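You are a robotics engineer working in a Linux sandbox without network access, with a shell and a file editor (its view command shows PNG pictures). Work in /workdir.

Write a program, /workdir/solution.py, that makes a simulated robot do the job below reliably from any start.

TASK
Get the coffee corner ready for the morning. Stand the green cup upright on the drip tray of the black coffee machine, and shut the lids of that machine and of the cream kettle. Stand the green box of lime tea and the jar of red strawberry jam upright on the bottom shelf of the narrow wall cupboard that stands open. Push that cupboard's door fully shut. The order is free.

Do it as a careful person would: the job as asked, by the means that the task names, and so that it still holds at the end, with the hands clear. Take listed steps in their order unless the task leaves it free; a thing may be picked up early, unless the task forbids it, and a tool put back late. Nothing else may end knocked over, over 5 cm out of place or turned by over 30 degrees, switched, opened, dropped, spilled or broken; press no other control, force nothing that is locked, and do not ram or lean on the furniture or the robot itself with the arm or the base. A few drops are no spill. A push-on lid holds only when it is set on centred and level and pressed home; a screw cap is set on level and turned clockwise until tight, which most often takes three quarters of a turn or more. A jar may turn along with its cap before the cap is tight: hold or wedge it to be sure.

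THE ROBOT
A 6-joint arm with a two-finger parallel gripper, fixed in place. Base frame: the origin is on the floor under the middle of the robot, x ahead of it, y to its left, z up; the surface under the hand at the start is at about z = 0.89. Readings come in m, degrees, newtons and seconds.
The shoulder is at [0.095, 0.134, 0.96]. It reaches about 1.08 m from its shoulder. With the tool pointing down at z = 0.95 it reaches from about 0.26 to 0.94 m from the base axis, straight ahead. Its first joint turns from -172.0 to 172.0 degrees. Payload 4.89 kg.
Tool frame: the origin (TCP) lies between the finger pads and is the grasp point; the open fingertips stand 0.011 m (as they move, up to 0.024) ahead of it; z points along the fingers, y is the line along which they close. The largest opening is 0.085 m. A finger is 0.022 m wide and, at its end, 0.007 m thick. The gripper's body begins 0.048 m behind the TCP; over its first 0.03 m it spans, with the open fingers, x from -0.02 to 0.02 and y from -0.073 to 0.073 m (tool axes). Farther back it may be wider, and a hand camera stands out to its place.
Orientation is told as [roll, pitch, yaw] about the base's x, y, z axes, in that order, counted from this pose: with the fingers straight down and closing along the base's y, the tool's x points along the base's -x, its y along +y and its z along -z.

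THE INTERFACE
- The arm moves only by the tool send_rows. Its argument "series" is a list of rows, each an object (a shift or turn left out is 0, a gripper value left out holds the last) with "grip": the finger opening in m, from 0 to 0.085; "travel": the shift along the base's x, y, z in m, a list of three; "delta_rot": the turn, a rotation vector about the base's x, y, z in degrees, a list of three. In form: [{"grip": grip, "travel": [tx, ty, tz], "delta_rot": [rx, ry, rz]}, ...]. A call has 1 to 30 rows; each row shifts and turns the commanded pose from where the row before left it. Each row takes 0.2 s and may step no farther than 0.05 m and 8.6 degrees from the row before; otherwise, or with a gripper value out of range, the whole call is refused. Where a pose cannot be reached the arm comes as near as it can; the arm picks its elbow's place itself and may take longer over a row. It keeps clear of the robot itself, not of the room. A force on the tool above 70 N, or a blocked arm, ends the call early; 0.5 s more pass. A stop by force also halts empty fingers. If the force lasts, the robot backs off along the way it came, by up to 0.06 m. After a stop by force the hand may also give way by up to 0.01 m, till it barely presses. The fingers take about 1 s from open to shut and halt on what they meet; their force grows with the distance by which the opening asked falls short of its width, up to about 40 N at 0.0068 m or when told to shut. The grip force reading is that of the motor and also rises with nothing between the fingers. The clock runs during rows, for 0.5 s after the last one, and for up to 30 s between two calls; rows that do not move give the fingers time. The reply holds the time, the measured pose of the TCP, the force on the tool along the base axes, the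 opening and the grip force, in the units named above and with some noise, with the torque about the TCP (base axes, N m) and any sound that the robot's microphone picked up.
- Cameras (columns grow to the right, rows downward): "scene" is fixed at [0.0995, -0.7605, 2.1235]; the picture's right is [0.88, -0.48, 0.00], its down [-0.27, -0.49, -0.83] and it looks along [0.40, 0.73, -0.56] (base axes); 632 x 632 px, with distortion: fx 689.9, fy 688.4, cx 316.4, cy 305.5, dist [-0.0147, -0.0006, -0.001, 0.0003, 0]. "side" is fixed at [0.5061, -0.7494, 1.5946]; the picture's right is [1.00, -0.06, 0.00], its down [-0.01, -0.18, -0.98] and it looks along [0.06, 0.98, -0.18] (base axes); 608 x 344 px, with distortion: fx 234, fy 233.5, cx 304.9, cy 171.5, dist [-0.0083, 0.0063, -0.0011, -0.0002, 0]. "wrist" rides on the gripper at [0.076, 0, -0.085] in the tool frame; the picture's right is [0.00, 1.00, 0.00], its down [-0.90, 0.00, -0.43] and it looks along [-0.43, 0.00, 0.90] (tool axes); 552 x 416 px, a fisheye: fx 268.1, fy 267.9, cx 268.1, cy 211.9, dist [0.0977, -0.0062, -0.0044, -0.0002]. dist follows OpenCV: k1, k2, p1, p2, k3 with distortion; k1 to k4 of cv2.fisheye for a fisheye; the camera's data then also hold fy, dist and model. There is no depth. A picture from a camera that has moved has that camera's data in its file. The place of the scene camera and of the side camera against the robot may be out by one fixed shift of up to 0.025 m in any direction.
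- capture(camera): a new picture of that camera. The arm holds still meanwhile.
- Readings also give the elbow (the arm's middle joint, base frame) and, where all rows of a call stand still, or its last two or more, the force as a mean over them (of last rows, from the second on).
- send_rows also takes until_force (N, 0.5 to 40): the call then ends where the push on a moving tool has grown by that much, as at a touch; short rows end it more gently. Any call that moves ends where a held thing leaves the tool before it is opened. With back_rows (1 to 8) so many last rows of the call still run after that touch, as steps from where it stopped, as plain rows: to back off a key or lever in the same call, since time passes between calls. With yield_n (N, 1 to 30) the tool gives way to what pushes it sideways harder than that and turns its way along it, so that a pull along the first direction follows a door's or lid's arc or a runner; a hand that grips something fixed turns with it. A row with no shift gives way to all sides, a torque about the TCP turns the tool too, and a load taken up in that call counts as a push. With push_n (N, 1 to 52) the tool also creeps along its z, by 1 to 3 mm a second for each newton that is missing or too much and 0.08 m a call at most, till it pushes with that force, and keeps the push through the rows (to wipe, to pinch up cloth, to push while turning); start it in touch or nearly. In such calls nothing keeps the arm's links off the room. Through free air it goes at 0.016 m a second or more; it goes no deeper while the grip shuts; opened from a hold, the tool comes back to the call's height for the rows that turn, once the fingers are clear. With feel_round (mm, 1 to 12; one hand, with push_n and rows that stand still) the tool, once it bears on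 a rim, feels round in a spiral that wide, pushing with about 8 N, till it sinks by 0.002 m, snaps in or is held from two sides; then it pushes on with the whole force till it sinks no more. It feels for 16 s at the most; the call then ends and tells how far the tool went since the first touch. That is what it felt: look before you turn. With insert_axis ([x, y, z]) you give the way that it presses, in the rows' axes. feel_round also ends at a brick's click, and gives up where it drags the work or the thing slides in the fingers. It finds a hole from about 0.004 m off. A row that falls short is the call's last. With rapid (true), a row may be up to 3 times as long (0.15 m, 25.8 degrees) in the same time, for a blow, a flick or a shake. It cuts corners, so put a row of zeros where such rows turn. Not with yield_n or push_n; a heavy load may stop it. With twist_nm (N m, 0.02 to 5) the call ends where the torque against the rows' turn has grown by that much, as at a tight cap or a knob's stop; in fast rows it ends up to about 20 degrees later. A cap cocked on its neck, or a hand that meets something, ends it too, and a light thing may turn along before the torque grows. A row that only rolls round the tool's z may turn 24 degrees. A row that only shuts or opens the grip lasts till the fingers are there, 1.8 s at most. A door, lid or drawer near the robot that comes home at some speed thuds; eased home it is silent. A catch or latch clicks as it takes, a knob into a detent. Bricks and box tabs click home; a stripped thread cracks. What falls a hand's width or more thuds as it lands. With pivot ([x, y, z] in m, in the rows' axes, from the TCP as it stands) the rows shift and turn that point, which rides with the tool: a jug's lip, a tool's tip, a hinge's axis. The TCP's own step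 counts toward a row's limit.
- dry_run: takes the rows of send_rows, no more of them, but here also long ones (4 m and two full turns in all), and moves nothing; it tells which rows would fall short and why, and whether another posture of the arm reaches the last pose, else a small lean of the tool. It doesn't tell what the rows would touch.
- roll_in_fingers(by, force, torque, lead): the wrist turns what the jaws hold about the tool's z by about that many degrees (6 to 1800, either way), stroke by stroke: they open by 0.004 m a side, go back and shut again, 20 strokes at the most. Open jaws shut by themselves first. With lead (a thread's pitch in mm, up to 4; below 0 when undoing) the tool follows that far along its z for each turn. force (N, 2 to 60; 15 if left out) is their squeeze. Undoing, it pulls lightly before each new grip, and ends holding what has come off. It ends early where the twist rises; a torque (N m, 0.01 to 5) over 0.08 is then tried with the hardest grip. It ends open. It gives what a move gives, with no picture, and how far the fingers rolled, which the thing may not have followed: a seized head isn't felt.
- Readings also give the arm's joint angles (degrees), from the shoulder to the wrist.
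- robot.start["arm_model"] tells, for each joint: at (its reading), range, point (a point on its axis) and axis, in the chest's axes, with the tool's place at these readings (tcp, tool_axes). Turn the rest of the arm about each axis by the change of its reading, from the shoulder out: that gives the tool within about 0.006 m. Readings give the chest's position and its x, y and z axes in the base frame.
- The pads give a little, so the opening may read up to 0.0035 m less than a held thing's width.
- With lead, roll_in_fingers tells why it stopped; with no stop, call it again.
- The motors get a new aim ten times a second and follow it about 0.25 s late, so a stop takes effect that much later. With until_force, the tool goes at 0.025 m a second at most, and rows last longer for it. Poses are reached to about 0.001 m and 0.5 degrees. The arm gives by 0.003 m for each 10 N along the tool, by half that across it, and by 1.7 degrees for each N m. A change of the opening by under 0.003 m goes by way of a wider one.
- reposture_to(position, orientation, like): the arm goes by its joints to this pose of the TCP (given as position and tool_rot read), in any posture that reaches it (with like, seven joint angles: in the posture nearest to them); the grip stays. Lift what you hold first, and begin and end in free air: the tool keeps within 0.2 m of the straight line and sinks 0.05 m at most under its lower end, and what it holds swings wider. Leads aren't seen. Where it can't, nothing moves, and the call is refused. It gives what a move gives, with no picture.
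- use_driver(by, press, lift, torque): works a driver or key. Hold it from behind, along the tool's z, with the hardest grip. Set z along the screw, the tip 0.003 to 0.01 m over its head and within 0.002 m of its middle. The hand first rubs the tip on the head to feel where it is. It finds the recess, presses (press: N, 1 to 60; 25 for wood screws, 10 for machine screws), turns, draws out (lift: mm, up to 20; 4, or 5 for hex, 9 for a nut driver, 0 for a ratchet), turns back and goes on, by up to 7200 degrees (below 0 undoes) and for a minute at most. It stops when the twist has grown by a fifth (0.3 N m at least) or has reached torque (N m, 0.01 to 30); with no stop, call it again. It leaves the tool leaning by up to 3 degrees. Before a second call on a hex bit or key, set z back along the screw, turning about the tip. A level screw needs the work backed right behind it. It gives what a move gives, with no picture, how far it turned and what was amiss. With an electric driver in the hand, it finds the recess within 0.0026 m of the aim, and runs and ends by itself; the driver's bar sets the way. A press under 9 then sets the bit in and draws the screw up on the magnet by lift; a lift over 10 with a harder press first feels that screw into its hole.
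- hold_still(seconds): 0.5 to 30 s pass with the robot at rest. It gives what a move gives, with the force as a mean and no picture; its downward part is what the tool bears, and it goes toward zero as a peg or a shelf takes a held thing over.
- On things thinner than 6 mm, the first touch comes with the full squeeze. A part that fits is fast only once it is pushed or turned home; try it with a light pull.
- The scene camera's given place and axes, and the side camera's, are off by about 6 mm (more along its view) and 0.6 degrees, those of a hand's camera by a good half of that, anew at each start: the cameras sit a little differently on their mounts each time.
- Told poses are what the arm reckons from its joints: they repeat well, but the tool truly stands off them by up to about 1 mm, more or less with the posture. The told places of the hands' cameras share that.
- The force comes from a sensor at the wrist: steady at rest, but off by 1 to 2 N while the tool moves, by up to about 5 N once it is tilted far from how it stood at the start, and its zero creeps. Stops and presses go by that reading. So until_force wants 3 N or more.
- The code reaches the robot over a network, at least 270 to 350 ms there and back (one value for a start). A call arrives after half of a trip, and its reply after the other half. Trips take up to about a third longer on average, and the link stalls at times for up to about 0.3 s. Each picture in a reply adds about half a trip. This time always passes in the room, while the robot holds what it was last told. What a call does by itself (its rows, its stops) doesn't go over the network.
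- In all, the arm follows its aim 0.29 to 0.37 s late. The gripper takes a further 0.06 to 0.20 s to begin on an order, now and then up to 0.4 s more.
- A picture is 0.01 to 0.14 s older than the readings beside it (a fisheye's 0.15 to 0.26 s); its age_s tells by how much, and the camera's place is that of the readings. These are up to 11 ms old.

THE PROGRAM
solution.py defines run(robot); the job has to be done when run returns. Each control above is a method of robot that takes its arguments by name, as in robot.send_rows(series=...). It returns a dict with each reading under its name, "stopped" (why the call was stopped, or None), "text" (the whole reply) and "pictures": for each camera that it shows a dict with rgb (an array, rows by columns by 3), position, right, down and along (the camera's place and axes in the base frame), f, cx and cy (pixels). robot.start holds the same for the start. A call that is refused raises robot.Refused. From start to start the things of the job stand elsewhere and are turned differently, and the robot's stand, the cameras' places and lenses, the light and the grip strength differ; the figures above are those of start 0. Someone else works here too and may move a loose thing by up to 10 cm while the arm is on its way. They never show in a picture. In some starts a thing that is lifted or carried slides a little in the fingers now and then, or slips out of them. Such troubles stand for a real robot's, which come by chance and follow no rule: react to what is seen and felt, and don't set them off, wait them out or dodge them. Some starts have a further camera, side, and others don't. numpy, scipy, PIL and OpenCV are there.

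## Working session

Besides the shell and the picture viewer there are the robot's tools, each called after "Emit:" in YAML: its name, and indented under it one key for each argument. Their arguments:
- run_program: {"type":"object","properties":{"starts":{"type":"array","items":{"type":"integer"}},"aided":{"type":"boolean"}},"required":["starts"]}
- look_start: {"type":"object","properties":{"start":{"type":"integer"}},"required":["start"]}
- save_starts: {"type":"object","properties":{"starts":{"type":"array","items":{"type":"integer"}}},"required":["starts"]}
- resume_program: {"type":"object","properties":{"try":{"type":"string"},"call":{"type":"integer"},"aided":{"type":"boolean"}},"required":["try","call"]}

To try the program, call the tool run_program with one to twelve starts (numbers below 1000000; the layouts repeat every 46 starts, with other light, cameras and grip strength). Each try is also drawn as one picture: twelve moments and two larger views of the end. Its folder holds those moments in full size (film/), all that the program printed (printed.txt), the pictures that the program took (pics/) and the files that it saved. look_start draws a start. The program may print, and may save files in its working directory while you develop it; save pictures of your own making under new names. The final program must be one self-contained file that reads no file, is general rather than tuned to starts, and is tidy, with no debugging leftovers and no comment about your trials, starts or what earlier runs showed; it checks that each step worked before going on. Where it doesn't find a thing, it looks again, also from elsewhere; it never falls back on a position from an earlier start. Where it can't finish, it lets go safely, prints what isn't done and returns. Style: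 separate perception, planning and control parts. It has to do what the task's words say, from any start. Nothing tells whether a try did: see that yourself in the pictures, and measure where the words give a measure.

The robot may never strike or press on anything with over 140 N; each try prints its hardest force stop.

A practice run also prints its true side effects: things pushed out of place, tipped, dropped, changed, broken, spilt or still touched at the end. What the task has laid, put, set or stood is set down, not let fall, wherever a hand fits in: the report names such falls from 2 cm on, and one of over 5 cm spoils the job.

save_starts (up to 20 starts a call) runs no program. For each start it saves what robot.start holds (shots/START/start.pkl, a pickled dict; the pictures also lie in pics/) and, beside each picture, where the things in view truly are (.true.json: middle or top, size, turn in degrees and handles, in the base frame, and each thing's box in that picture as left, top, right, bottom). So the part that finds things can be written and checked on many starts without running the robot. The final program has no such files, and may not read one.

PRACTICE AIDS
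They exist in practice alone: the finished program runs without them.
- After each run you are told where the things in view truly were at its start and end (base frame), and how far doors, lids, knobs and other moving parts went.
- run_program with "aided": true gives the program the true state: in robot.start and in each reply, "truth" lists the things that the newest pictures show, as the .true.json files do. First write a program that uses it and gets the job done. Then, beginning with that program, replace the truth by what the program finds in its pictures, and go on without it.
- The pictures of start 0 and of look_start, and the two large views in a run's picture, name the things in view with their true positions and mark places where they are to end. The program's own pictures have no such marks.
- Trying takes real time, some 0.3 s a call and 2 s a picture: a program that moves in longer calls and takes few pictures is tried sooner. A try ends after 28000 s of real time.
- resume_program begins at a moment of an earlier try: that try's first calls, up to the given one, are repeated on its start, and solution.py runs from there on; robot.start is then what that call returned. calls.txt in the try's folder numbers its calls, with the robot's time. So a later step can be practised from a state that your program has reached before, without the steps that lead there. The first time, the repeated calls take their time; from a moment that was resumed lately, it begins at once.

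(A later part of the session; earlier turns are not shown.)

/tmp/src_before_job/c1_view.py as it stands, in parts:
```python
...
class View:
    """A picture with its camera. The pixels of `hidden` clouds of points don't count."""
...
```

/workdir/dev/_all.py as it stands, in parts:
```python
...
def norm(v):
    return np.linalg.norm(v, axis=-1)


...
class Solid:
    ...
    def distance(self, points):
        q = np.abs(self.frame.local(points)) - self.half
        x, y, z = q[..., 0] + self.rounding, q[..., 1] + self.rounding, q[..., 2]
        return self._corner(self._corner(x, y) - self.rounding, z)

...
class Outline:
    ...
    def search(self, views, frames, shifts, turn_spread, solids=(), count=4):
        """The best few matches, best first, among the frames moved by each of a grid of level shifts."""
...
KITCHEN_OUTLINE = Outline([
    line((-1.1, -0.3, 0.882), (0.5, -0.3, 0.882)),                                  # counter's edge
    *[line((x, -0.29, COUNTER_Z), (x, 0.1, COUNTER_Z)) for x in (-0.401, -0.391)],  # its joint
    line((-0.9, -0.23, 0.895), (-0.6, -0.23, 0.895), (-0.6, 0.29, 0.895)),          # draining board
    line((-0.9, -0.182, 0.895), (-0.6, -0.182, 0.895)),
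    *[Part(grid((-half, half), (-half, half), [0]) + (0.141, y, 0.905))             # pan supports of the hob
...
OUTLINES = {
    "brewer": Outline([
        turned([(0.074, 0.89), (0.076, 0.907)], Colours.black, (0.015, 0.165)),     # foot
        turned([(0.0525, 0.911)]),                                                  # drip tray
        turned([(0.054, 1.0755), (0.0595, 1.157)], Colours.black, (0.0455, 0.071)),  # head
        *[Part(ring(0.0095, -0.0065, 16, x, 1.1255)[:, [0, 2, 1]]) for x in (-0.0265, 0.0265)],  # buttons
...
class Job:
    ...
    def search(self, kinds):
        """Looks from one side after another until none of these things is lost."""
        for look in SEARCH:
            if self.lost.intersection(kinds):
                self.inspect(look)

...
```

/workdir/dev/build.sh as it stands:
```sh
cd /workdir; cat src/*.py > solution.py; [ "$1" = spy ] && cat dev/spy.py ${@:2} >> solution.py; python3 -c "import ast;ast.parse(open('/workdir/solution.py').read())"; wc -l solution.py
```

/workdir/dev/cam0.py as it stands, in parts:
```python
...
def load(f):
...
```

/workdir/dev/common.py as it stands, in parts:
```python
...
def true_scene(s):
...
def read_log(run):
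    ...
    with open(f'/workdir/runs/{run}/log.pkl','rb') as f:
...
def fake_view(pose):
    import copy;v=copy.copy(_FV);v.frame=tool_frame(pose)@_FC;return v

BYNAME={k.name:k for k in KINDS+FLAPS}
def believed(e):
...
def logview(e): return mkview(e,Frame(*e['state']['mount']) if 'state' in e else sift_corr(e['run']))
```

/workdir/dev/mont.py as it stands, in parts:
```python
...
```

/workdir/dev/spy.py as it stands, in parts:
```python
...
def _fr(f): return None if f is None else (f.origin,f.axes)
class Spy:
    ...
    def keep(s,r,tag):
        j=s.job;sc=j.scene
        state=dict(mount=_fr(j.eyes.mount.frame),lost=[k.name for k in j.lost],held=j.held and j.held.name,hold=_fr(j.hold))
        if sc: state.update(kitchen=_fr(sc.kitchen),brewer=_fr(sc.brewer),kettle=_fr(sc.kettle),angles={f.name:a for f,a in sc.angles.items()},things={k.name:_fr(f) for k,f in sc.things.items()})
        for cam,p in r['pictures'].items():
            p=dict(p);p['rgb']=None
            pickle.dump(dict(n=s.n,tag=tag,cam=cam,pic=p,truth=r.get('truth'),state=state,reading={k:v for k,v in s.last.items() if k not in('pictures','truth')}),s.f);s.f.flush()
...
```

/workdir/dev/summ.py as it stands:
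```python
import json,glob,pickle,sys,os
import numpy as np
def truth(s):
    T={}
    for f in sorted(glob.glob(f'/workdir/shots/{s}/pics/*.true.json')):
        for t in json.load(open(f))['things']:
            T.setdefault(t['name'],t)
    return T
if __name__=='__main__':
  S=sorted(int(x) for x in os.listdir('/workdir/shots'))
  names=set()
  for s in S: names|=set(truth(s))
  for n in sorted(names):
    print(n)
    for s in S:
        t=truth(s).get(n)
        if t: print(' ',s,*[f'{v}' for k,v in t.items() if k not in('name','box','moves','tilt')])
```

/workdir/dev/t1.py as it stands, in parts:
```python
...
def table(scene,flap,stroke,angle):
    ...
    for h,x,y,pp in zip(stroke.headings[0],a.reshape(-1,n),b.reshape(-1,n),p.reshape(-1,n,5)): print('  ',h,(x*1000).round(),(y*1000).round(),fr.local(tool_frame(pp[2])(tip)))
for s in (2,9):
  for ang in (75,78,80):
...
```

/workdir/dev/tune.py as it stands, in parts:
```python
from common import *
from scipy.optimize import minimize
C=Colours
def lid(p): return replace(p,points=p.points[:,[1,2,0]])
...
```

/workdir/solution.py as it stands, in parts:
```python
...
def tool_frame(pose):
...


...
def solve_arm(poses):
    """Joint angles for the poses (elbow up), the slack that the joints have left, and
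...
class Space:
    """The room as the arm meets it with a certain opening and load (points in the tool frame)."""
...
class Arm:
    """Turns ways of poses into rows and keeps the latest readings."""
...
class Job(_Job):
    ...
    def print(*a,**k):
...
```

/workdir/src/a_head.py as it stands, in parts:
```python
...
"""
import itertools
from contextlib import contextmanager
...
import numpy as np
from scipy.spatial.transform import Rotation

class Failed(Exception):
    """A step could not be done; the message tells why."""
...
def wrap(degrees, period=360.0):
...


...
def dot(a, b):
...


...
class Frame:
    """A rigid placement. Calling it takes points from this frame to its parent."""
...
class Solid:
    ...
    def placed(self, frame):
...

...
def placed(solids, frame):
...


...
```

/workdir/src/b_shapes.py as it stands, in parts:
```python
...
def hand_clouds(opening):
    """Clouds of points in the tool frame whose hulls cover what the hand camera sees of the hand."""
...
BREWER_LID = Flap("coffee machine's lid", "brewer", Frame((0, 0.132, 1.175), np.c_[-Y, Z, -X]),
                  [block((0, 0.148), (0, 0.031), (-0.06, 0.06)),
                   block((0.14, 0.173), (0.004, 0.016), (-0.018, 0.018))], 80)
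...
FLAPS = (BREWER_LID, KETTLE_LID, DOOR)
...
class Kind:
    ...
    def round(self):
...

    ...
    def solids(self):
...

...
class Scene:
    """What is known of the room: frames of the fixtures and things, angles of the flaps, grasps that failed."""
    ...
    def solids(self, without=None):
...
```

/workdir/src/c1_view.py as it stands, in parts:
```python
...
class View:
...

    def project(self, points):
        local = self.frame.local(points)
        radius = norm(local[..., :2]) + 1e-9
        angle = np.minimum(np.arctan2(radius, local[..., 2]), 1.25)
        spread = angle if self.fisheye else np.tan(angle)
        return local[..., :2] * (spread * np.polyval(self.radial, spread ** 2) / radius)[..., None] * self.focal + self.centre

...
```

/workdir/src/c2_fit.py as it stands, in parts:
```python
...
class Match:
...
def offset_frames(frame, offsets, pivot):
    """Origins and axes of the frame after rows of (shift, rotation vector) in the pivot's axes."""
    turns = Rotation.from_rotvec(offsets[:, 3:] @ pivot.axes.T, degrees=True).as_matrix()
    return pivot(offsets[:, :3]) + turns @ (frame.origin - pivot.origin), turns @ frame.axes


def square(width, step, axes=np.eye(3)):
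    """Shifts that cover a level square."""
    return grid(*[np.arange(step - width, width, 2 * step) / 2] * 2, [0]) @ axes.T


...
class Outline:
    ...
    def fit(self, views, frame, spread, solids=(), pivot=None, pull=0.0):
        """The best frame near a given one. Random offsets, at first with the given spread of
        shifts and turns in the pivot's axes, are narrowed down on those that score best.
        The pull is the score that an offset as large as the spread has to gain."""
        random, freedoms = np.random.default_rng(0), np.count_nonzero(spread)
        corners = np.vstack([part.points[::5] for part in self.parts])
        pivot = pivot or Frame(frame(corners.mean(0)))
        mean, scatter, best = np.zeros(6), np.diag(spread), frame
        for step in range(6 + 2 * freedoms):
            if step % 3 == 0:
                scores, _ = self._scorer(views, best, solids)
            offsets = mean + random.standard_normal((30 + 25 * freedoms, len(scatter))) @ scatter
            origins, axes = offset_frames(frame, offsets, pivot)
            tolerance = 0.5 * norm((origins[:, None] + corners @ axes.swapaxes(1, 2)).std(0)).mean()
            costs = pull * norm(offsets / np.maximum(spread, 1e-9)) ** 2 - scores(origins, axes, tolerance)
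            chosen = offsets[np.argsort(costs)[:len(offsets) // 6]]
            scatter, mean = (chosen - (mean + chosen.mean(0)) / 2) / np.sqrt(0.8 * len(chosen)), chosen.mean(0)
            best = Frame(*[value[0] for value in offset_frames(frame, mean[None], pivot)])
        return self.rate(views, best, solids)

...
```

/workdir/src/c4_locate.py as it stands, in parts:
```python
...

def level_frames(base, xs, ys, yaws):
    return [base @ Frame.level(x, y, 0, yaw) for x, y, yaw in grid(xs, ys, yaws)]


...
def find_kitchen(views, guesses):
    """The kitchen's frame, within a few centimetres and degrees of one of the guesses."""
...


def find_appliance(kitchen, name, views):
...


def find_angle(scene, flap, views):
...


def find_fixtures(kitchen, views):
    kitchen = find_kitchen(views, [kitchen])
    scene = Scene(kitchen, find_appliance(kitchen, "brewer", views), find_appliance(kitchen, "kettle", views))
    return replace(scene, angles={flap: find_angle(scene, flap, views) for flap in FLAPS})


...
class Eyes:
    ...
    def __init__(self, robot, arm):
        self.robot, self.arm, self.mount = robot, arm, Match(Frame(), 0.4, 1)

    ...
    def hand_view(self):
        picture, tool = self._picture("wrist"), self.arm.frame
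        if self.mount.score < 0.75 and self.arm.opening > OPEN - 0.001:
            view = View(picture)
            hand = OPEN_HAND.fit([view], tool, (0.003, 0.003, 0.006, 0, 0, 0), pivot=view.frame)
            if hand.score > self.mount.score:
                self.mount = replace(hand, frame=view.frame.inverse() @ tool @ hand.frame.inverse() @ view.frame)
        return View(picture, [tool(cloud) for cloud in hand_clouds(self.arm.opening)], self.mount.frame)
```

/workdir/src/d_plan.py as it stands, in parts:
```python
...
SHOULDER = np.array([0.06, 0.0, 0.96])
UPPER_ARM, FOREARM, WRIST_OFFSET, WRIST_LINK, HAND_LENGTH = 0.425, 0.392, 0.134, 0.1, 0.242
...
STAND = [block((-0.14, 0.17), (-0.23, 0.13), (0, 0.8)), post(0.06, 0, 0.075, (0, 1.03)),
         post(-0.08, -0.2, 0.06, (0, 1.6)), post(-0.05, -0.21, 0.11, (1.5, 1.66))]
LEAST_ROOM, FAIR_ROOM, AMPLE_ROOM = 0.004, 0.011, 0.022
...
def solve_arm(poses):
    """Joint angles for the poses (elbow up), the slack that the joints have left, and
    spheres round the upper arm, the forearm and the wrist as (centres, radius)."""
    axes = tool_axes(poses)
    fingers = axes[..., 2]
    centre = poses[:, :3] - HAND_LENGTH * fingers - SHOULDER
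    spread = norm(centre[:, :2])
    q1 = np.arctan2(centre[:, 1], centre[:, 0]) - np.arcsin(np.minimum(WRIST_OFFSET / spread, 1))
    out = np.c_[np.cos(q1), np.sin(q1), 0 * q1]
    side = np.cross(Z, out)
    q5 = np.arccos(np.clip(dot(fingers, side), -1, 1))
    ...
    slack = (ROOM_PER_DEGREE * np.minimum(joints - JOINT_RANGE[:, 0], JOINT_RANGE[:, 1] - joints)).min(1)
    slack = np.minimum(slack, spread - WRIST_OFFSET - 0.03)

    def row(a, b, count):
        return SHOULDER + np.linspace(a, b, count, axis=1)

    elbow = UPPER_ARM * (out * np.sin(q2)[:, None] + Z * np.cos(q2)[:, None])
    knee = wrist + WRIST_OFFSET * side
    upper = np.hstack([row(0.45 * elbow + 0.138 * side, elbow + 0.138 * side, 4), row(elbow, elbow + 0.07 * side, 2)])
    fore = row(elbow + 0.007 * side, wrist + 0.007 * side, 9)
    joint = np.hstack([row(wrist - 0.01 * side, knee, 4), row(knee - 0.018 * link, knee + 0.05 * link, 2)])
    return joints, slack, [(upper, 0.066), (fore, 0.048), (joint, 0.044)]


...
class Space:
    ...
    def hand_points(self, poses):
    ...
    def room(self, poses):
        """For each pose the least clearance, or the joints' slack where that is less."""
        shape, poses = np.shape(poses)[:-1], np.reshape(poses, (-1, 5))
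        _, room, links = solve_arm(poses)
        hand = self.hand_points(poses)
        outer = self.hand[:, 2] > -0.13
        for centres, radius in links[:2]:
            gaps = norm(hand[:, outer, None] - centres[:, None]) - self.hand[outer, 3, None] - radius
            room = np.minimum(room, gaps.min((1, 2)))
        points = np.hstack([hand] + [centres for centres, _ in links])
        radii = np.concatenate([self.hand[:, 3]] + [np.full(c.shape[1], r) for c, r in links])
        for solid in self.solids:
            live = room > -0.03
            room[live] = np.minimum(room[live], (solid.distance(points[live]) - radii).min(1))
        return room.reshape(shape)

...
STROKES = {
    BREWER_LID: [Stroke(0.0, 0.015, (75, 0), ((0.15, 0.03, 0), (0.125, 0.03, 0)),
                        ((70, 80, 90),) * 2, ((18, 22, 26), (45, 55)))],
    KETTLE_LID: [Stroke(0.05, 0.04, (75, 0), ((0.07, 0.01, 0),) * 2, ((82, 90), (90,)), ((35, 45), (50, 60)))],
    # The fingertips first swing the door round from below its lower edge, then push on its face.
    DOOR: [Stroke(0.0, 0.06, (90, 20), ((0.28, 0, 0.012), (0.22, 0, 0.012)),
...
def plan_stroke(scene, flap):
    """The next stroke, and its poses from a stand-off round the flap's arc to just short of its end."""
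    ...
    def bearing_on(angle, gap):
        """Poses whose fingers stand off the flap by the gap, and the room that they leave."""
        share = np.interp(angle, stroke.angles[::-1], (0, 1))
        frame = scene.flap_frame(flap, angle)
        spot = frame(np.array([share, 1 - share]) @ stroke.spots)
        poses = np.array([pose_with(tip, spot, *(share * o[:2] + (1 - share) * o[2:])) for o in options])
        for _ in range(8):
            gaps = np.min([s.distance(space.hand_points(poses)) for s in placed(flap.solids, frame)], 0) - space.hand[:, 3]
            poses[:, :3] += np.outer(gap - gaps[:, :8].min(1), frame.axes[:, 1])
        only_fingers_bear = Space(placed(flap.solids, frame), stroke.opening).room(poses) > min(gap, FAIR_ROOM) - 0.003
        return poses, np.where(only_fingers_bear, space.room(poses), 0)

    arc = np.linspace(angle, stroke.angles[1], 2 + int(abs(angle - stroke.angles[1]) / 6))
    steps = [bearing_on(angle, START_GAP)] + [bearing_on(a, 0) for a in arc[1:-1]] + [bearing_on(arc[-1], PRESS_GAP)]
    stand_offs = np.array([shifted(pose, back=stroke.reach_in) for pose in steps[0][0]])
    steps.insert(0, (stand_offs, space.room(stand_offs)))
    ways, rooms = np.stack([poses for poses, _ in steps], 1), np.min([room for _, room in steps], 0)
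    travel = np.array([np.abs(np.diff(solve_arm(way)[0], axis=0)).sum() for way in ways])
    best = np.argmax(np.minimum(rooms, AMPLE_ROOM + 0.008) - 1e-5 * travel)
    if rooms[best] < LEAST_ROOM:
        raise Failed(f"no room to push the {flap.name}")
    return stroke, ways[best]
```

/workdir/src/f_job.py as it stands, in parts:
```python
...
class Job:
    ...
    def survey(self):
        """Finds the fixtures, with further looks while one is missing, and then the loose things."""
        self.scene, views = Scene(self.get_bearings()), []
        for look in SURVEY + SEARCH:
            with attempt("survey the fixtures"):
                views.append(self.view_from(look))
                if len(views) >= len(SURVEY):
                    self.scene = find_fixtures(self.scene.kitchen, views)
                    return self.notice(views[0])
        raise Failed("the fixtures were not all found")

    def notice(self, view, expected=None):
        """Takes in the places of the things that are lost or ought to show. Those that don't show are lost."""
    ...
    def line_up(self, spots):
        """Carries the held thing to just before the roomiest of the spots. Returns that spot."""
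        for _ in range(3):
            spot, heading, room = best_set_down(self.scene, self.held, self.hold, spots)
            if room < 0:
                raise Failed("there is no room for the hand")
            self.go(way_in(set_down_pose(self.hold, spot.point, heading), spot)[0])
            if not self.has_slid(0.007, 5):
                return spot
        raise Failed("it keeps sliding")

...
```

```bash
cd /workdir; python3 - <<'E'
s=open('dev/t1.py').read()
s=s[:s.index('for s in (2,9)')]+'''
for x in (0.16,0.165,0.17):
  for ang in (75,80):
    table(true_scene(2),BREWER_LID,replace(STROKES[BREWER_LID][0],spots=((x,0.03,0),(0.125,0.03,0)),headings=((80,90),),pitches=((14,18,20,22,26),)),ang)
'''
open('dev/t1.py','w').write(s)
E
python3 dev/t1.py
```

```text
75 (14, 18, 20, 22, 26)
   80 [ 8. 14. 16. 18. 18.] [34. 21. 14.  8. -4.] [0.16  0.091 0.   ]
   90 [ 9. 14. 17. 18. 18.] [38. 25. 19. 13.  2.] [ 0.16   0.089 -0.   ]
80 (14, 18, 20, 22, 26)
   80 [ 1.  7. 10. 13. 18.] [35. 20. 12.  5. -8.] [0.16  0.095 0.   ]
   90 [ 1.  7. 10. 13. 18.] [37. 22. 15.  7. -7.] [ 0.16   0.093 -0.   ]
75 (14, 18, 20, 22, 26)
   80 [13. 18. 18. 18. 18.] [32. 19. 13.  8. -2.] [0.165 0.087 0.   ]
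   90 [14. 18. 18. 18. 18.] [34. 22. 16. 11. -0.] [ 0.165  0.085 -0.   ]
80 (14, 18, 20, 22, 26)
   80 [ 6. 12. 15. 18. 18.] [ 30.  16.   9.   2. -12.] [0.165 0.092 0.   ]
   90 [ 6. 12. 15. 18. 18.] [33. 18. 11.  4. -9.] [0.165 0.09  0.   ]
75 (14, 18, 20, 22, 26)
   80 [18. 18. 18. 18. 18.] [29. 18. 12.  7. -1.] [ 0.17   0.081 -0.   ]
   90 [18. 18. 18. 18. 18.] [30. 20. 15. 10.  1.] [ 0.17   0.079 -0.   ]
80 (14, 18, 20, 22, 26)
   80 [11. 17. 18. 18. 18.] [ 27.  13.   6.  -1. -13.] [0.17  0.088 0.   ]
   90 [11. 17. 18. 18. 18.] [29. 16.  9.  3. -8.] [ 0.17   0.086 -0.   ]
```

```bash
cd /workdir; grep -n -B6 -A6 "robot's body" runs/008_start66/calls.log | cut -c1-260 | head -60; ls dev; grep -l dry_run dev/* old/* 2>/dev/null
```

```text
44-  #38 capture wrist inspect>inspect
45-   NOTICE box [-0.106 -0.23   0.89 ] y41 e3/1d | jar [-0.314 -0.248  0.89 ] y45 e2 | cup [-0.374 -0.115  0.89 ] y-19 e3/-1d 2.4s
46-PLAN jam jar h95 p30 [-0.145  0.09   1.497] room 22 cpu 35
47-  #39 138.4 pick_up>approach>go 10r K=[-0.304 -0.365  1.09 ] h95 p30 F=[1.3, -1.0, -0.5] o=0.0852 g=0.1  
48-  #40 capture wrist pick_up>approach
49-   NOTICE box [-0.109 -0.228  0.89 ] y48 e3/8d | jar [-0.315 -0.248  0.89 ] y45 e2 | cup [-0.374 -0.115  0.89 ] y-19 e3/-1d 2.4s
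50:  #41 143.3 pick_up>approach>go 7r K=[-0.306 -0.344  1.045] h95 p30 F=[1.2, -1.2, -0.6] o=0.0852 g=0.0  ["out of reach, approached as far as the arm can: row 4 (row 4: the arm would meet the robot's body; short by 0.004 m and 0.0 degrees)"]
51-  #42 capture wrist pick_up>approach
52-   NOTICE box [-0.109 -0.227  0.89 ] y49 e4/9d | jar [-0.316 -0.247  0.89 ] y45 e2 | cup [-0.374 -0.115  0.89 ] y-19 e3/-1d 2.7s
53:  #43 148.0 pick_up>approach>go 7r K=[-0.306 -0.344  1.045] h95 p30 F=[1.1, -1.2, -0.6] o=0.0852 g=0.0  ["out of reach, approached as far as the arm can: row 1 (row 1: the arm would meet the robot's body; short by 0.007 m and 0.0 degrees)"]
54-PRINT Could not pick up the jam jar: the arm fell short.
55-  #44 153.4 retreat 12r K=[-0.306 -0.345  1.145] h95 p30 F=[1.1, -0.8, -1.0] o=0.0852 g=0.1  
56-  #45 156.6 inspect>inspect 10r K=[-0.274 -0.285  1.152] h100 p55 F=[0.3, -1.0, -0.2] o=0.0852 g=0.0  
57-  #46 capture wrist inspect>inspect
58-   NOTICE box [-0.106 -0.23   0.89 ] y41 e3/1d | jar [-0.314 -0.248  0.89 ] y45 e2 | cup [-0.374 -0.115  0.89 ] y-19 e3/-1d 2.6s
59-PLAN jam jar h95 p30 [-0.145  0.09   1.497] room 22 cpu 44
60-  #47 164.2 pick_up>approach>go 11r K=[-0.304 -0.366  1.09 ] h95 p30 F=[1.1, -0.8, -0.6] o=0.0852 g=0.0  
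61-  #48 capture wrist pick_up>approach
62-   NOTICE box [-0.109 -0.228  0.89 ] y47 e3/7d | jar [-0.315 -0.248  0.89 ] y45 e2 | cup [-0.374 -0.115  0.89 ] y-19 e3/-1d 2.3s
63:  #49 169.2 pick_up>approach>go 7r K=[-0.306 -0.344  1.044] h95 p30 F=[1.0, -1.2, -0.7] o=0.0852 g=0.1  ["out of reach, approached as far as the arm can: row 5 (row 5: the arm would meet the robot's body; short by 0.008 m and 0.0 degrees)"]
64-  #50 capture wrist pick_up>approach
65-   NOTICE box [-0.109 -0.226  0.89 ] y49 e5/9d | jar [-0.315 -0.247  0.89 ] y45 e2 | cup [-0.374 -0.115  0.89 ] y-19 e3/-1d 2.4s
66:  #51 173.5 pick_up>approach>go 7r K=[-0.306 -0.344  1.044] h95 p30 F=[1.0, -1.2, -0.9] o=0.0852 g=0.0  ["out of reach, approached as far as the arm can: row 1 (row 1: the arm would meet the robot's body; short by 0.007 m and 0.0 degrees)"]
67-PRINT Could not pick up the jam jar: the arm fell short.
68-  #52 178.9 retreat 12r K=[-0.307 -0.344  1.145] h95 p30 F=[1.5, -1.0, -0.9] o=0.0852 g=0.1  
69-  #53 182.1 inspect>inspect 10r K=[-0.273 -0.286  1.151] h100 p55 F=[0.2, -0.7, -0.1] o=0.0852 g=0.1  
70-  #54 capture wrist inspect>inspect
71-   NOTICE box [-0.106 -0.23   0.89 ] y41 e3/1d | jar [-0.314 -0.248  0.89 ] y45 e2 | cup [-0.374 -0.115  0.89 ] y-19 e3/-1d 2.8s
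72-PLAN jam jar h125 p21 [-0.145  0.09   1.497] room 24 cpu 53
_all.py
aided1.py
aided2.py
build.sh
cal003.npy
cam0.py
common.py
digest.sh
ex1.py
kf.py
kin0.py
m1.py
m2.py
mont.py
mounts.pkl
mounts2.pkl
par.sh
probe1.py
show.py
solution_aided1.py
spy.py
summ.py
t1.py
t_a.py
t_app.py
t_door.py
t_flap.py
t_held.py
t_joint.py
t_kit.py
t_looks.py
t_mount.py
t_mount0.py
t_over.py
t_plan.py
t_probe.py
t_refit.py
t_things.py
t_wide.py
tune.py
dev/probe1.py
```

```bash
cd /workdir; ls runs/008_start66 runs/008_start66/film; grep -n "body" runs/008_start66/calls.txt | head -3 | cut -c1-900
```

```text
runs/008_start66:
calls.log
calls.txt
film
film.png
log.pkl
pics
printed.txt
solution.py

runs/008_start66/film:
00_0s.png
01_29s.png
02_64s.png
03_97s.png
04_122s.png
05_157s.png
06_190s.png
07_246s.png
08_292s.png
09_360s.png
10_422s.png
11_523s.png
```

```bash
cd /workdir; cat dev/probe1.py | head -60; grep -h "meet the\|meet itself\|out of reach" runs/*/calls.log runs/*/printed.txt 2>/dev/null | grep -o "(row [0-9]*: [^;]*" | sed 's/(row [0-9]*: //' | sort | uniq -c; grep -rh -m2 "dry" runs/00[123]*/printed.txt | head -5 | cut -c1-600
```

```text
import pickle
def run(robot):
    arm=Arm(robot);rng=np.random.default_rng(1);out=[]
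    p0=arm.pose
    while len(out)<260:
        b=rng.uniform(-60,115);r=rng.uniform(0.25,0.8)
        p=np.r_[r*np.cos(np.radians(b)),r*np.sin(np.radians(b)),rng.uniform(0.93,1.65),b+rng.uniform(-110,110),rng.uniform(-60,100)]
        way=np.linspace(p0,p,31)
        j,slack,_=solve_arm(way)
        if slack.min()<-0.01 or np.abs(np.diff(j,axis=0)).max()>14: continue
        if j[:,1].min()>-12 and rng.random()<0.85: continue
        rows=[];last=arm.frame
        for w in way[1:]:
            f=tool_frame(w)
            rows.append({"travel":(f.origin-last.origin).tolist(),"delta_rot":Rotation.from_matrix(f.axes@last.axes.T).as_rotvec(degrees=True).tolist()});last=f
        r=robot.dry_run(series=rows)
        out.append((way,{k:v for k,v in r.items() if k!='pictures'}))
    pickle.dump(out,open('probe.pkl','wb'))
    print('done')
      1 joint 3 at its end (1 is at the shoulder)
      6 the arm would meet the robot's body
```

View /workdir/runs/008_start66/film/06_190s.png

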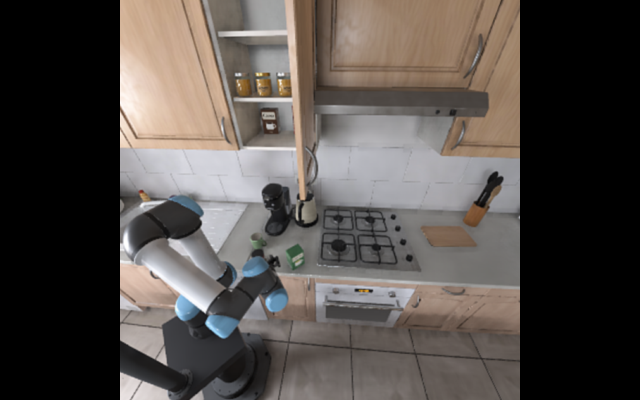

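```bash
cd /workdir; cat > dev/probe2.py <<'E'


import pickle
def run(robot):
    arm=Arm(robot);rng=np.random.default_rng(2);out=[]
    p0=arm.pose;sp=Space([])
    while len(out)<420:
        b=rng.uniform(-60,115);r=rng.uniform(0.2,0.5)
        p=np.r_[r*np.cos(np.radians(b)),r*np.sin(np.radians(b)),rng.uniform(0.93,1.2) if rng.random()<0.6 else rng.uniform(1.2,1.65),b+rng.uniform(-100,100),rng.uniform(10,100) if rng.random()<0.8 else rng.uniform(-65,10)]
        way=np.linspace(p0,p,31)
        j,slack,_=solve_arm(way)
        if slack.min()<0.004 or np.abs(np.diff(j,axis=0)).max()>14: continue
        room=sp.room(way)
        if room.min()<0.0: continue
        if (room<slack-0.001).sum()==0 or (room.min()>0.06 and rng.random()<0.8): continue
        rows=[];last=arm.frame
        for w in way[1:]:
            f=tool_frame(w)
            rows.append({"travel":(f.origin-last.origin).tolist(),"delta_rot":Rotation.from_matrix(f.axes@last.axes.T).as_rotvec(degrees=True).tolist()});last=f
        r=robot.dry_run(series=rows)
        out.append((way,{k:v for k,v in r.items() if k!='pictures'}))
    pickle.dump(out,open('probe.pkl','wb'))
    print('done')
E
cat src/*.py dev/probe2.py > solution.py
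```

```text
(no output)
```

Emit:
run_program:
  starts: [66]
  aided: true

```text
start 66: the program ran to its end; ended at 163 s after 420 calls; force stops 0; side effects: none; picture: runs/009_start66/film.png
truly, at the start (base frame, m): coffee brewer lid middle [0.695, 0.326, 1.251], turned to 75.0 degrees (shut 0.0, open 80.0); kettle lid middle [0.79, 0.16, 1.161], turned to 75.0 degrees (shut 0.0, open 82.0); jam jar middle [0.393, 0.061, 0.937], turned 99.0 degrees; narrow wall cupboard bottom shelf top [0.777, 0.282, 1.497], turned -45.0 degrees; lime tea box middle [0.552, -0.073, 0.95], turned 175.0 degrees; coffee cup middle [0.453, 0.18, 0.929], turned -63.0 degrees; coffee brewer cup tray top [0.595, 0.245, 0.912], turned -51.0 degrees; narrow wall cupboard door middle [0.644, -0.118, 1.828], turned to 90.0 degrees (shut 0.0, open 95.0); coffee brewer cup button middle [0.601, 0.216, 1.13], slid to -0.0 (shut 0.0, open 0.002); coffee brewer power button middle [0.568, 0.256, 1.13], slid to -0.0 (shut 0.0, open 0.002); coffee brewer middle [0.666, 0.303, 1.031], turned -51.0 degrees; kettle middle [0.802, 0.169, 1.004], turned -145.0 degrees; kettle switch middle [0.727, 0.234, 0.928], turned to 0.0 degrees (shut 0.0, open 14.0)
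truly, at the end (base frame, m): coffee brewer lid middle [0.695, 0.326, 1.251], turned to 75.0 degrees (shut 0.0, open 80.0); kettle lid middle [0.79, 0.16, 1.161], turned to 75.0 degrees (shut 0.0, open 82.0); jam jar middle [0.393, 0.061, 0.937], turned 99.0 degrees; narrow wall cupboard bottom shelf top [0.777, 0.282, 1.497], turned -45.0 degrees; lime tea box middle [0.552, -0.073, 0.95], turned 175.0 degrees; coffee cup middle [0.453, 0.18, 0.929], turned -63.0 degrees; coffee brewer cup tray top [0.595, 0.245, 0.912], turned -51.0 degrees; narrow wall cupboard door middle [0.644, -0.118, 1.828], turned to 90.0 degrees (shut 0.0, open 95.0); coffee brewer cup button middle [0.601, 0.216, 1.13], slid to -0.0 (shut 0.0, open 0.002); coffee brewer power button middle [0.568, 0.256, 1.13], slid to -0.0 (shut 0.0, open 0.002); coffee brewer middle [0.666, 0.303, 1.031], turned -51.0 degrees; kettle middle [0.802, 0.169, 1.004], turned -145.0 degrees; kettle switch middle [0.727, 0.234, 0.928], turned to 0.0 degrees (shut 0.0, open 14.0)
truly, parts that move: coffee brewer lid turns from 0 (shut) to 80 (open) degrees: 75 at the start, 75 to 75 on the way, 75 at the end; kettle lid turns from 0 (shut) to 82 (open) degrees: 75 at the start, 75 to 75 on the way, 75 at the end; narrow wall cupboard door turns from 0 (shut) to 95 (open) degrees: 90 at the start, 90 to 90 on the way, 90 at the end; coffee brewer cup button slides from 0 (shut) to 2 (open) mm: -0 at the start, -0 to -0 on the way, -0 at the end; coffee brewer power button slides from 0 (shut) to 2 (open) mm: -0 at the start, -0 to -0 on the way, -0 at the end; kettle switch turns from 0 (shut) to 14 (open) degrees: 0 at the start, 0 to 0 on the way, 0 at the end
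done
```

```bash
cd /workdir; bash dev/build.sh spy; cat > dev/t1.py <<'E'
from common import *
import re
P=pickle.load(open('runs/009_start66/probe.pkl','rb'))
print(P[0][1].keys(),P[0][1]['text'][:300])
def parts(p):
    sp=Space([]);j,sl,links=solve_arm(p[None]);h=sp.hand_points(p[None])[0]
    G={'hand':(h,sp.hand[:,3]),'up':(links[0][0][0],0.066),'fore':(links[1][0][0],0.048),'wr':(links[2][0][0],0.044)}
    d={f'{n}-{m}':(s.distance(c)-r).min() for n,(c,r) in G.items() for m,s in zip(('plate','sh','mast','head'),STAND)}
    o=sp.hand[:,2]>-0.13
    for n in('up','fore'): d['hand-'+n]=(norm(h[o,None]-G[n][0])-sp.hand[o,3,None]-G[n][1]).min()
    d['back-up']=(norm(h[~o,None]-G['up'][0])-sp.hand[~o,3,None]-0.066).min()
    d['wr-up']=(norm(G['wr'][0][:,None]-G['up'][0])-0.11).min()
    return j[0],d
n=0
for way,r in P:
    m=re.search(r"row (\d+): ([^;]*)",r['text'])
    if m:
        n+=1;i=int(m.group(1));j,d=parts(way[i])
        print(i,m.group(2)[-22:],j.round(),' '.join(f'{k}:{v*1000:.0f}' for k,v in sorted(d.items(),key=lambda x:x[1])[:4]))
print(n)
E
python3 dev/t1.py | cut -c1-200 | head -70
```

```text
1693 solution.py
dict_keys(['stopped', 'text', 'every row is in reach', 'truth']) every row is in reach
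24  meet the robot's body [-103.  -53.  132.   42.   65. -152.] hand-up:53 up-sh:72 wr-mast:92 hand-sh:95
21  meet the robot's body [ -28.  -41.  133.   45.   64. -158.] hand-up:67 up-sh:68 hand-sh:89 back-up:141
22  meet the robot's body [ -12.  -50.  136.   51.   61. -144.] up-sh:71 hand-up:82 hand-sh:101 fore-mast:124
24  meet the robot's body [ -27.  -41.  136.   67.   71. -148.] up-sh:68 hand-sh:78 hand-up:132 fore-mast:141
24  meet the robot's body [ -71.  -40.  137.   62.   66. -150.] up-sh:68 hand-sh:84 wr-mast:86 fore-mast:99
27  meet the robot's body [ -95.  -48.  129.   40.   68. -157.] hand-up:51 up-sh:70 wr-mast:73 fore-mast:80
26  meet the robot's body [ -63.  -53.  130.   51.   73. -150.] up-sh:72 hand-sh:73 hand-up:83 wr-mast:114
26  meet the robot's body [ -90.  -55.  134.   49.   66. -145.] hand-up:69 up-sh:73 hand-sh:88 wr-mast:103
26  meet the robot's body [ -69.  -51.  139.   79.   80. -133.] hand-sh:62 up-sh:71 wr-mast:103 fore-mast:115
9
```

```bash
cd /workdir; cat > dev/t1.py <<'E'
from common import *
import re
P=pickle.load(open('runs/009_start66/probe.pkl','rb'))
sp=Space([])
def parts(p):
    j,sl,links=solve_arm(p[None]);h=sp.hand_points(p[None])[0];q=np.radians(j[0])
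    out=np.array([np.cos(q[0]),np.sin(q[0]),0]);side=np.cross(Z,out);el=UPPER_ARM*(out*np.sin(q[1])+Z*np.cos(q[1]))
    root=SHOULDER+0.138*side+np.linspace(0,0.4,5)[:,None]*el
    g=norm(h[:,None]-root)-sp.hand[:,3,None]-0.066
    i=np.unravel_index(g.argmin(),g.shape)
    return g.min(),sp.hand[i[0]],i[1],(norm(links[2][0][0][:,None]-root)-0.11).min()
ok=[]
for way,r in P:
    m=re.search(r"row (\d+): ([^;]*)",r['text'])
    if m:
        i=int(m.group(1));print(parts(way[i]),parts(way[i-1])[0])
    else: ok.append(min((parts(w) for w in way[10:]),key=lambda x:x[0]))
for x in sorted(ok,key=lambda x:x[0])[:8]: print('ok',x)
print(parts(np.array([0.333,-0.014,1.045,50,30])))
E
python3 dev/t1.py | cut -c1-200
```

```text
(np.float64(0.00393917871569284), array([0.   , 0.046, 0.002, 0.011]), np.int64(2), np.float64(0.18218106449962745)) 0.019660488223546768
(np.float64(0.007426131196816815), array([0.   , 0.046, 0.002, 0.011]), np.int64(2), np.float64(0.1780143773397474)) 0.013970530125560807
(np.float64(0.017834715360847686), array([ 0.   ,  0.06 , -0.042,  0.016]), np.int64(1), np.float64(0.16280003556910444)) 0.022143962349013835
(np.float64(0.006004081151192248), array([0.   , 0.046, 0.002, 0.011]), np.int64(0), np.float64(0.15529290847224764)) 0.015761993986254996
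(np.float64(0.002198133400624122), array([0.   , 0.046, 0.002, 0.011]), np.int64(0), np.float64(0.15260914626928673)) 0.015690613940000514
(np.float64(0.0013667901021052475), array([0.   , 0.046, 0.002, 0.011]), np.int64(2), np.float64(0.19343749804917948)) 0.014091848515806166
(np.float64(0.0026865727935126843), array([0.   , 0.046, 0.002, 0.011]), np.int64(1), np.float64(0.18786213407768504)) 0.015692412641959017
(np.float64(0.004634070698877127), array([0.   , 0.046, 0.002, 0.011]), np.int64(1), np.float64(0.17077134145880984)) 0.019133450635207355
(np.float64(0.014828784516026969), array([0.   , 0.046, 0.002, 0.011]), np.int64(0), np.float64(0.1379953245965212)) 0.025897959924063907
ok (np.float64(0.017007295286190077), array([0.   , 0.046, 0.002, 0.011]), np.int64(0), np.float64(0.1825094492998428))
ok (np.float64(0.028717708024723995), array([ 0.   , -0.06 , -0.042,  0.016]), np.int64(0), np.float64(0.08552324114476832))
ok (np.float64(0.03162255274171878), array([0.   , 0.046, 0.002, 0.011]), np.int64(0), np.float64(0.140899936839938))
ok (np.float64(0.03196278225096885), array([0.   , 0.046, 0.002, 0.011]), np.int64(0), np.float64(0.18184205847542168))
ok (np.float64(0.03375196868512083), array([0.   , 0.046, 0.002, 0.011]), np.int64(1), np.float64(0.21408302646246263))
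ok (np.float64(0.03519527652081164), array([0.   , 0.046, 0.002, 0.011]), np.int64(0), np.float64(0.13952599454561154))
ok (np.float64(0.03533768060662093), array([ 0.   ,  0.056, -0.086,  0.016]), np.int64(0), np.float64(0.09108411023316935))
ok (np.float64(0.03644872564725603), array([0.   , 0.046, 0.002, 0.011]), np.int64(0), np.float64(0.134431148861065))
(np.float64(0.01710895132659944), array([ 0.   ,  0.06 , -0.042,  0.016]), np.int64(2), np.float64(0.16089365036167352))
```

```bash
cd /workdir; cat > dev/ed.py <<'E'
def sub(path,*pairs):
    p='/workdir/'+path;s=open(p).read()
    for a,b in zip(pairs[::2],pairs[1::2]):
        assert s.count(a)==1,(s.count(a),a)
        s=s.replace(a,b)
    open(p,'w').write(s)
E
cp -r src /tmp/src_008; cd dev; python3 - <<'E'
from ed import sub
sub('src/d_plan.py',
'''spheres round the upper arm, the forearm and the wrist as (centres, radius)."""''','''spheres round the shoulder, the upper arm, the forearm and the wrist as (centres, radius)."""''',
'''    upper = np.hstack(''','''    root = row(0.138 * side, 0.3 * elbow + 0.138 * side, 4)
    upper = np.hstack(''',
'[(upper, 0.066), (fore','[(root, 0.082), (upper, 0.066), (fore',
'in links[:2]:','in links[:3]:',
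'for centres, _ in links])','for centres, _ in links[1:]])',
'for c, r in links])','for c, r in links[1:]])',
'''((0.15, 0.03, 0), (0.125, 0.03, 0)),
                        ((70, 80, 90),) * 2, ((18, 22, 26), (45, 55)))],''','''((0.163, 0.03, 0), (0.125, 0.03, 0)),
                        ((70, 80, 90),) * 2, ((18, 21, 24), (45, 55)))],''',
'''        only_fingers_bear = Space(placed(flap.solids, frame), stroke.opening).room(poses) > min(gap, FAIR_ROOM) - 0.003
''','''        only_fingers_bear = Space(placed(flap.solids, frame), stroke.opening).room(poses) > gap / 2 - 0.003
''',
'''raise Failed(f"no room to push the {flap.name}")''','''raise Failed("there is no room for the hand")''')
sub('src/a_head.py','from scipy.spatial','from scipy.optimize import minimize\nfrom scipy.spatial')
s=open('../src/c2_fit.py').read().replace('_scorer','scorer');open('../src/c2_fit.py','w').write(s)
sub('src/c2_fit.py','return pivot(offsets[:, :3]) + turns @ (frame.origin - pivot.origin), turns @ frame.axes',
 'return pivot(offsets[:, :3]) + dot(turns, (frame.origin - pivot.origin)[..., None, :]), turns @ frame.axes')
sub('src/c4_locate.py',
'''def find_fixtures(kitchen, views):
    kitchen = find_kitchen(views, [kitchen])
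    scene = Scene(kitchen, find_appliance(kitchen, "brewer", views), find_appliance(kitchen, "kettle", views))
    return replace(scene, angles={flap: find_angle(scene, flap, views) for flap in FLAPS})
''','''def fit_together(views, outlines, frames):
    """Refines standing frames along with the hand camera's skew, a turn about the fingers that all views share."""
    units = np.array([(0.002, 0.002, 0, 0, 0, 0.6)] * len(frames) + [(0, 0, 0, 0.3, 0.3, 0.3)])
    frames, pivots = frames + [Frame()], frames + [FINGERS_FROM_CAMERA]
    scorers = [[outline.scorer([view], frame, ()) for view in views] for outline, frame in zip(outlines, frames)]

    def offsets_of(rows):
        offsets = np.zeros((len(rows), *units.shape))
        offsets[:, units > 0] = rows
        return (offsets * units).swapaxes(0, 1)

    def cost_and_slope(row, tolerance):
        steps, costs = 0.1 * np.eye(len(row)), 0
        *offsets, skews = offsets_of(np.vstack([row, row + steps, row - steps]))
        for frame, offset, view_scorers in zip(frames, offsets, scorers):
            moved = Frame(*offset_frames(frame, offset, frame))
            for view, (scores, shown) in zip(views, view_scorers):
                costs = costs - shown * scores(*offset_frames(moved, -skews, view.frame @ FINGERS_FROM_CAMERA), tolerance)
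        return costs[0], np.subtract(*costs[1:].reshape(2, -1)) / 0.2

    row = np.zeros(np.count_nonzero(units))
    for tolerance in (0.003, 0.001):
        row = minimize(cost_and_slope, row, (tolerance,), jac=True, options={"maxiter": 40}).x
    return [offset_frame(*arguments) for arguments in zip(frames, offsets_of(row[None])[:, 0], pivots)]


def find_fixtures(kitchen, views):
    """The scene without its loose things, and the hand camera's skew."""
    kitchen = find_kitchen(views, [kitchen])
    frames = [kitchen, find_appliance(kitchen, "brewer", views), find_appliance(kitchen, "kettle", views)]
    *frames, skew = fit_together(views, (KITCHEN_OUTLINE, OUTLINES["brewer"], OUTLINES["kettle"]), frames)
    scene, views = Scene(*frames), [view.corrected(skew) for view in views]
    return replace(scene, angles={flap: find_angle(scene, flap, views) for flap in FLAPS}), skew
''',
'''def level_frames(base''','''FINGERS_FROM_CAMERA = Frame((0, 0.03, 0.08))


def level_frames(base''',
'''self.robot, self.arm, self.mount = robot, arm, Match(Frame(), 0.4, 1)''','''self.robot, self.arm, self.mount, self.skew = robot, arm, Match(Frame(), 0.4, 1), Frame()''',
'''        return View(picture, [tool(cloud) for cloud in hand_clouds(self.arm.opening)], self.mount.frame)
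''','''        view = View(picture, [tool(cloud) for cloud in hand_clouds(self.arm.opening)], self.mount.frame)
        return view.corrected(self.skew)
''')
sub('src/c2_fit.py','''def square(width''','''def offset_frame(frame, offset, pivot):
    origins, axes = offset_frames(frame, offset[None], pivot)
    return Frame(origins[0], axes[0])


def square(width''','best = Frame(*[value[0] for value in offset_frames(frame, mean[None], pivot)])','best = offset_frame(frame, mean, pivot)')
sub('src/c1_view.py','''    def project(self''','''    def corrected(self, correction):
        view = copy.copy(self)
        view.frame = self.frame @ correction
        return view

    def project(self''')
sub('src/a_head.py','import itertools','import copy\nimport itertools')
sub('src/f_job.py','''                    self.scene = find_fixtures(self.scene.kitchen, views)
                    return self.notice(views[0])''','''                    self.scene, self.eyes.skew = find_fixtures(self.scene.kitchen, views)
                    return self.notice(views[0].corrected(self.eyes.skew))''')
sub('dev/spy.py','mount=_fr(j.eyes.mount.frame)','mount=_fr(j.eyes.mount.frame@j.eyes.skew)')
E
cd ..; cat > dev/t_joint.py <<'E'
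from common import *
runs=sorted(os.path.basename(r) for r in glob.glob('runs/00[78]_*'))
half=int(sys.argv[1]) if len(sys.argv)>1 else None
def errs(sc,T):
    K=T.kitchen
    return ' '.join(f"{n[0]}({(K.axes.T@(getattr(sc,n)(p)-getattr(T,n)(p)))[:2].round(4)*1000} {wrap(getattr(sc,n).yaw-getattr(T,n).yaw):.1f})" for n,p in(('kitchen',(-0.2,0,0)),('brewer',(0,0,0)),('kettle',(0,0,0))))
for i,run in enumerate(runs):
    if half is not None and i%2!=half: continue
    L=read_log(run);T=true_scene(int(run.split('start')[1]))
    S=[e for e in L if e['tag']=='survey>survey' and e['cam']=='wrist']
    t=time.time();new,skew=find_fixtures(believed(S[0]).kitchen,[logview(e) for e in S]);t=time.time()-t
    st,way=plan_stroke(new,BREWER_LID)
    print(run,errs(new,T),[int(a) for a in new.angles.values()],Rotation.from_matrix(skew.axes).as_rotvec(degrees=True).round(2),round(t,1),way[1,3:]-(new.brewer.yaw,0),Space(new.solids(),0).room(way[:2]),flush=True)
E
python3 dev/common.py; bash dev/par.sh dev/t_joint.py
```

```text
007_start0 k([1.  0.3] -0.1) b([1.  0.6] -0.0) k([ 0.  -0.6] 0.0) [76, 75, 91] [-0.   -0.01  0.11] 14.9 [90. 18.] [0.015 0.016]
008_start0 k([1.  0.3] -0.1) b([1.  0.4] -0.1) k([ 0.1 -0.7] 0.0) [76, 75, 91] [ 0.   -0.03  0.13] 16.1 [90. 18.] [0.015 0.016]
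008_start52 k([ 0.4 -1.7] -0.0) b([ 1.  -1.4] -0.5) k([ 0.2 -2.8] -0.1) [76, 74, 91] [ 0.02 -0.02  0.4 ] 15.6 [90. 18.] [0.015 0.016]
008_start57 k([-1.8  2.2] 0.1) b([-0.5 -0.2] -0.1) k([-1.2 -0.2] 0.2) [75, 74, 90] [-0.45  0.61 -0.3 ] 16.4 [90. 18.] [0.015 0.017]
008_start60 k([ 0.1 -1.4] 0.1) b([ 0.7 -0.6] -0.2) k([ 0.4 -1.7] -0.1) [76, 74, 90] [0.02 0.02 0.12] 13.8 [90. 18.] [0.015 0.016]
008_start66 k([-1.8  1.8] 0.2) b([-0.4  1.6] 0.2) k([-0.5  1.1] 0.3) [76, 73, 90] [0.03 0.65 0.1 ] 13.9 [90. 18.] [0.015 0.016]
007_start19 k([-0.8  1.5] 0.3) b([0.2 1.4] -0.1) k([-0.3  0.8] 0.2) [75, 75, 89] [-0.15  0.63 -0.32] 16.3 [90. 18.] [0.015 0.017]
008_start48 k([-0.4  0.5] 0.2) b([0.6 0.6] -0.1) k([-0.1  0. ] 0.3) [76, 74, 90] [-0.14 -0.6  -0.15] 15.9 [90. 18.] [0.015 0.016]
008_start55 k([-1.4  0.7] 0.1) b([-0.9  0.2] -0.3) k([-0.9 -0.9] 0.3) [76, 74, 91] [-0.15  0.43  0.26] 14.7 [90. 18.] [0.015 0.016]
008_start58 k([ 0.2 -0.4] -0.1) b([ 1.1 -0.4] -0.4) k([ 0.4 -1.6] 0.1) [77, 74, 91] [-0.28 -0.29  0.09] 15.0 [90. 18.] [0.014 0.014]
008_start62 k([-2.4  0.8] 0.4) b([-0.4  0.1] 0.2) k([-1.3  0.6] 0.5) [76, 74, 89] [-0.22  0.28 -0.32] 14.5 [90. 18.] [0.015 0.016]
008_start76 k([-2.2  0.7] 0.2) b([-0.6  1. ] -0.0) k([-1.2  0.5] 0.4) [76, 75, 91] [0.22 0.42 0.09] 15.5 [90. 18.] [0.015 0.016]
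```

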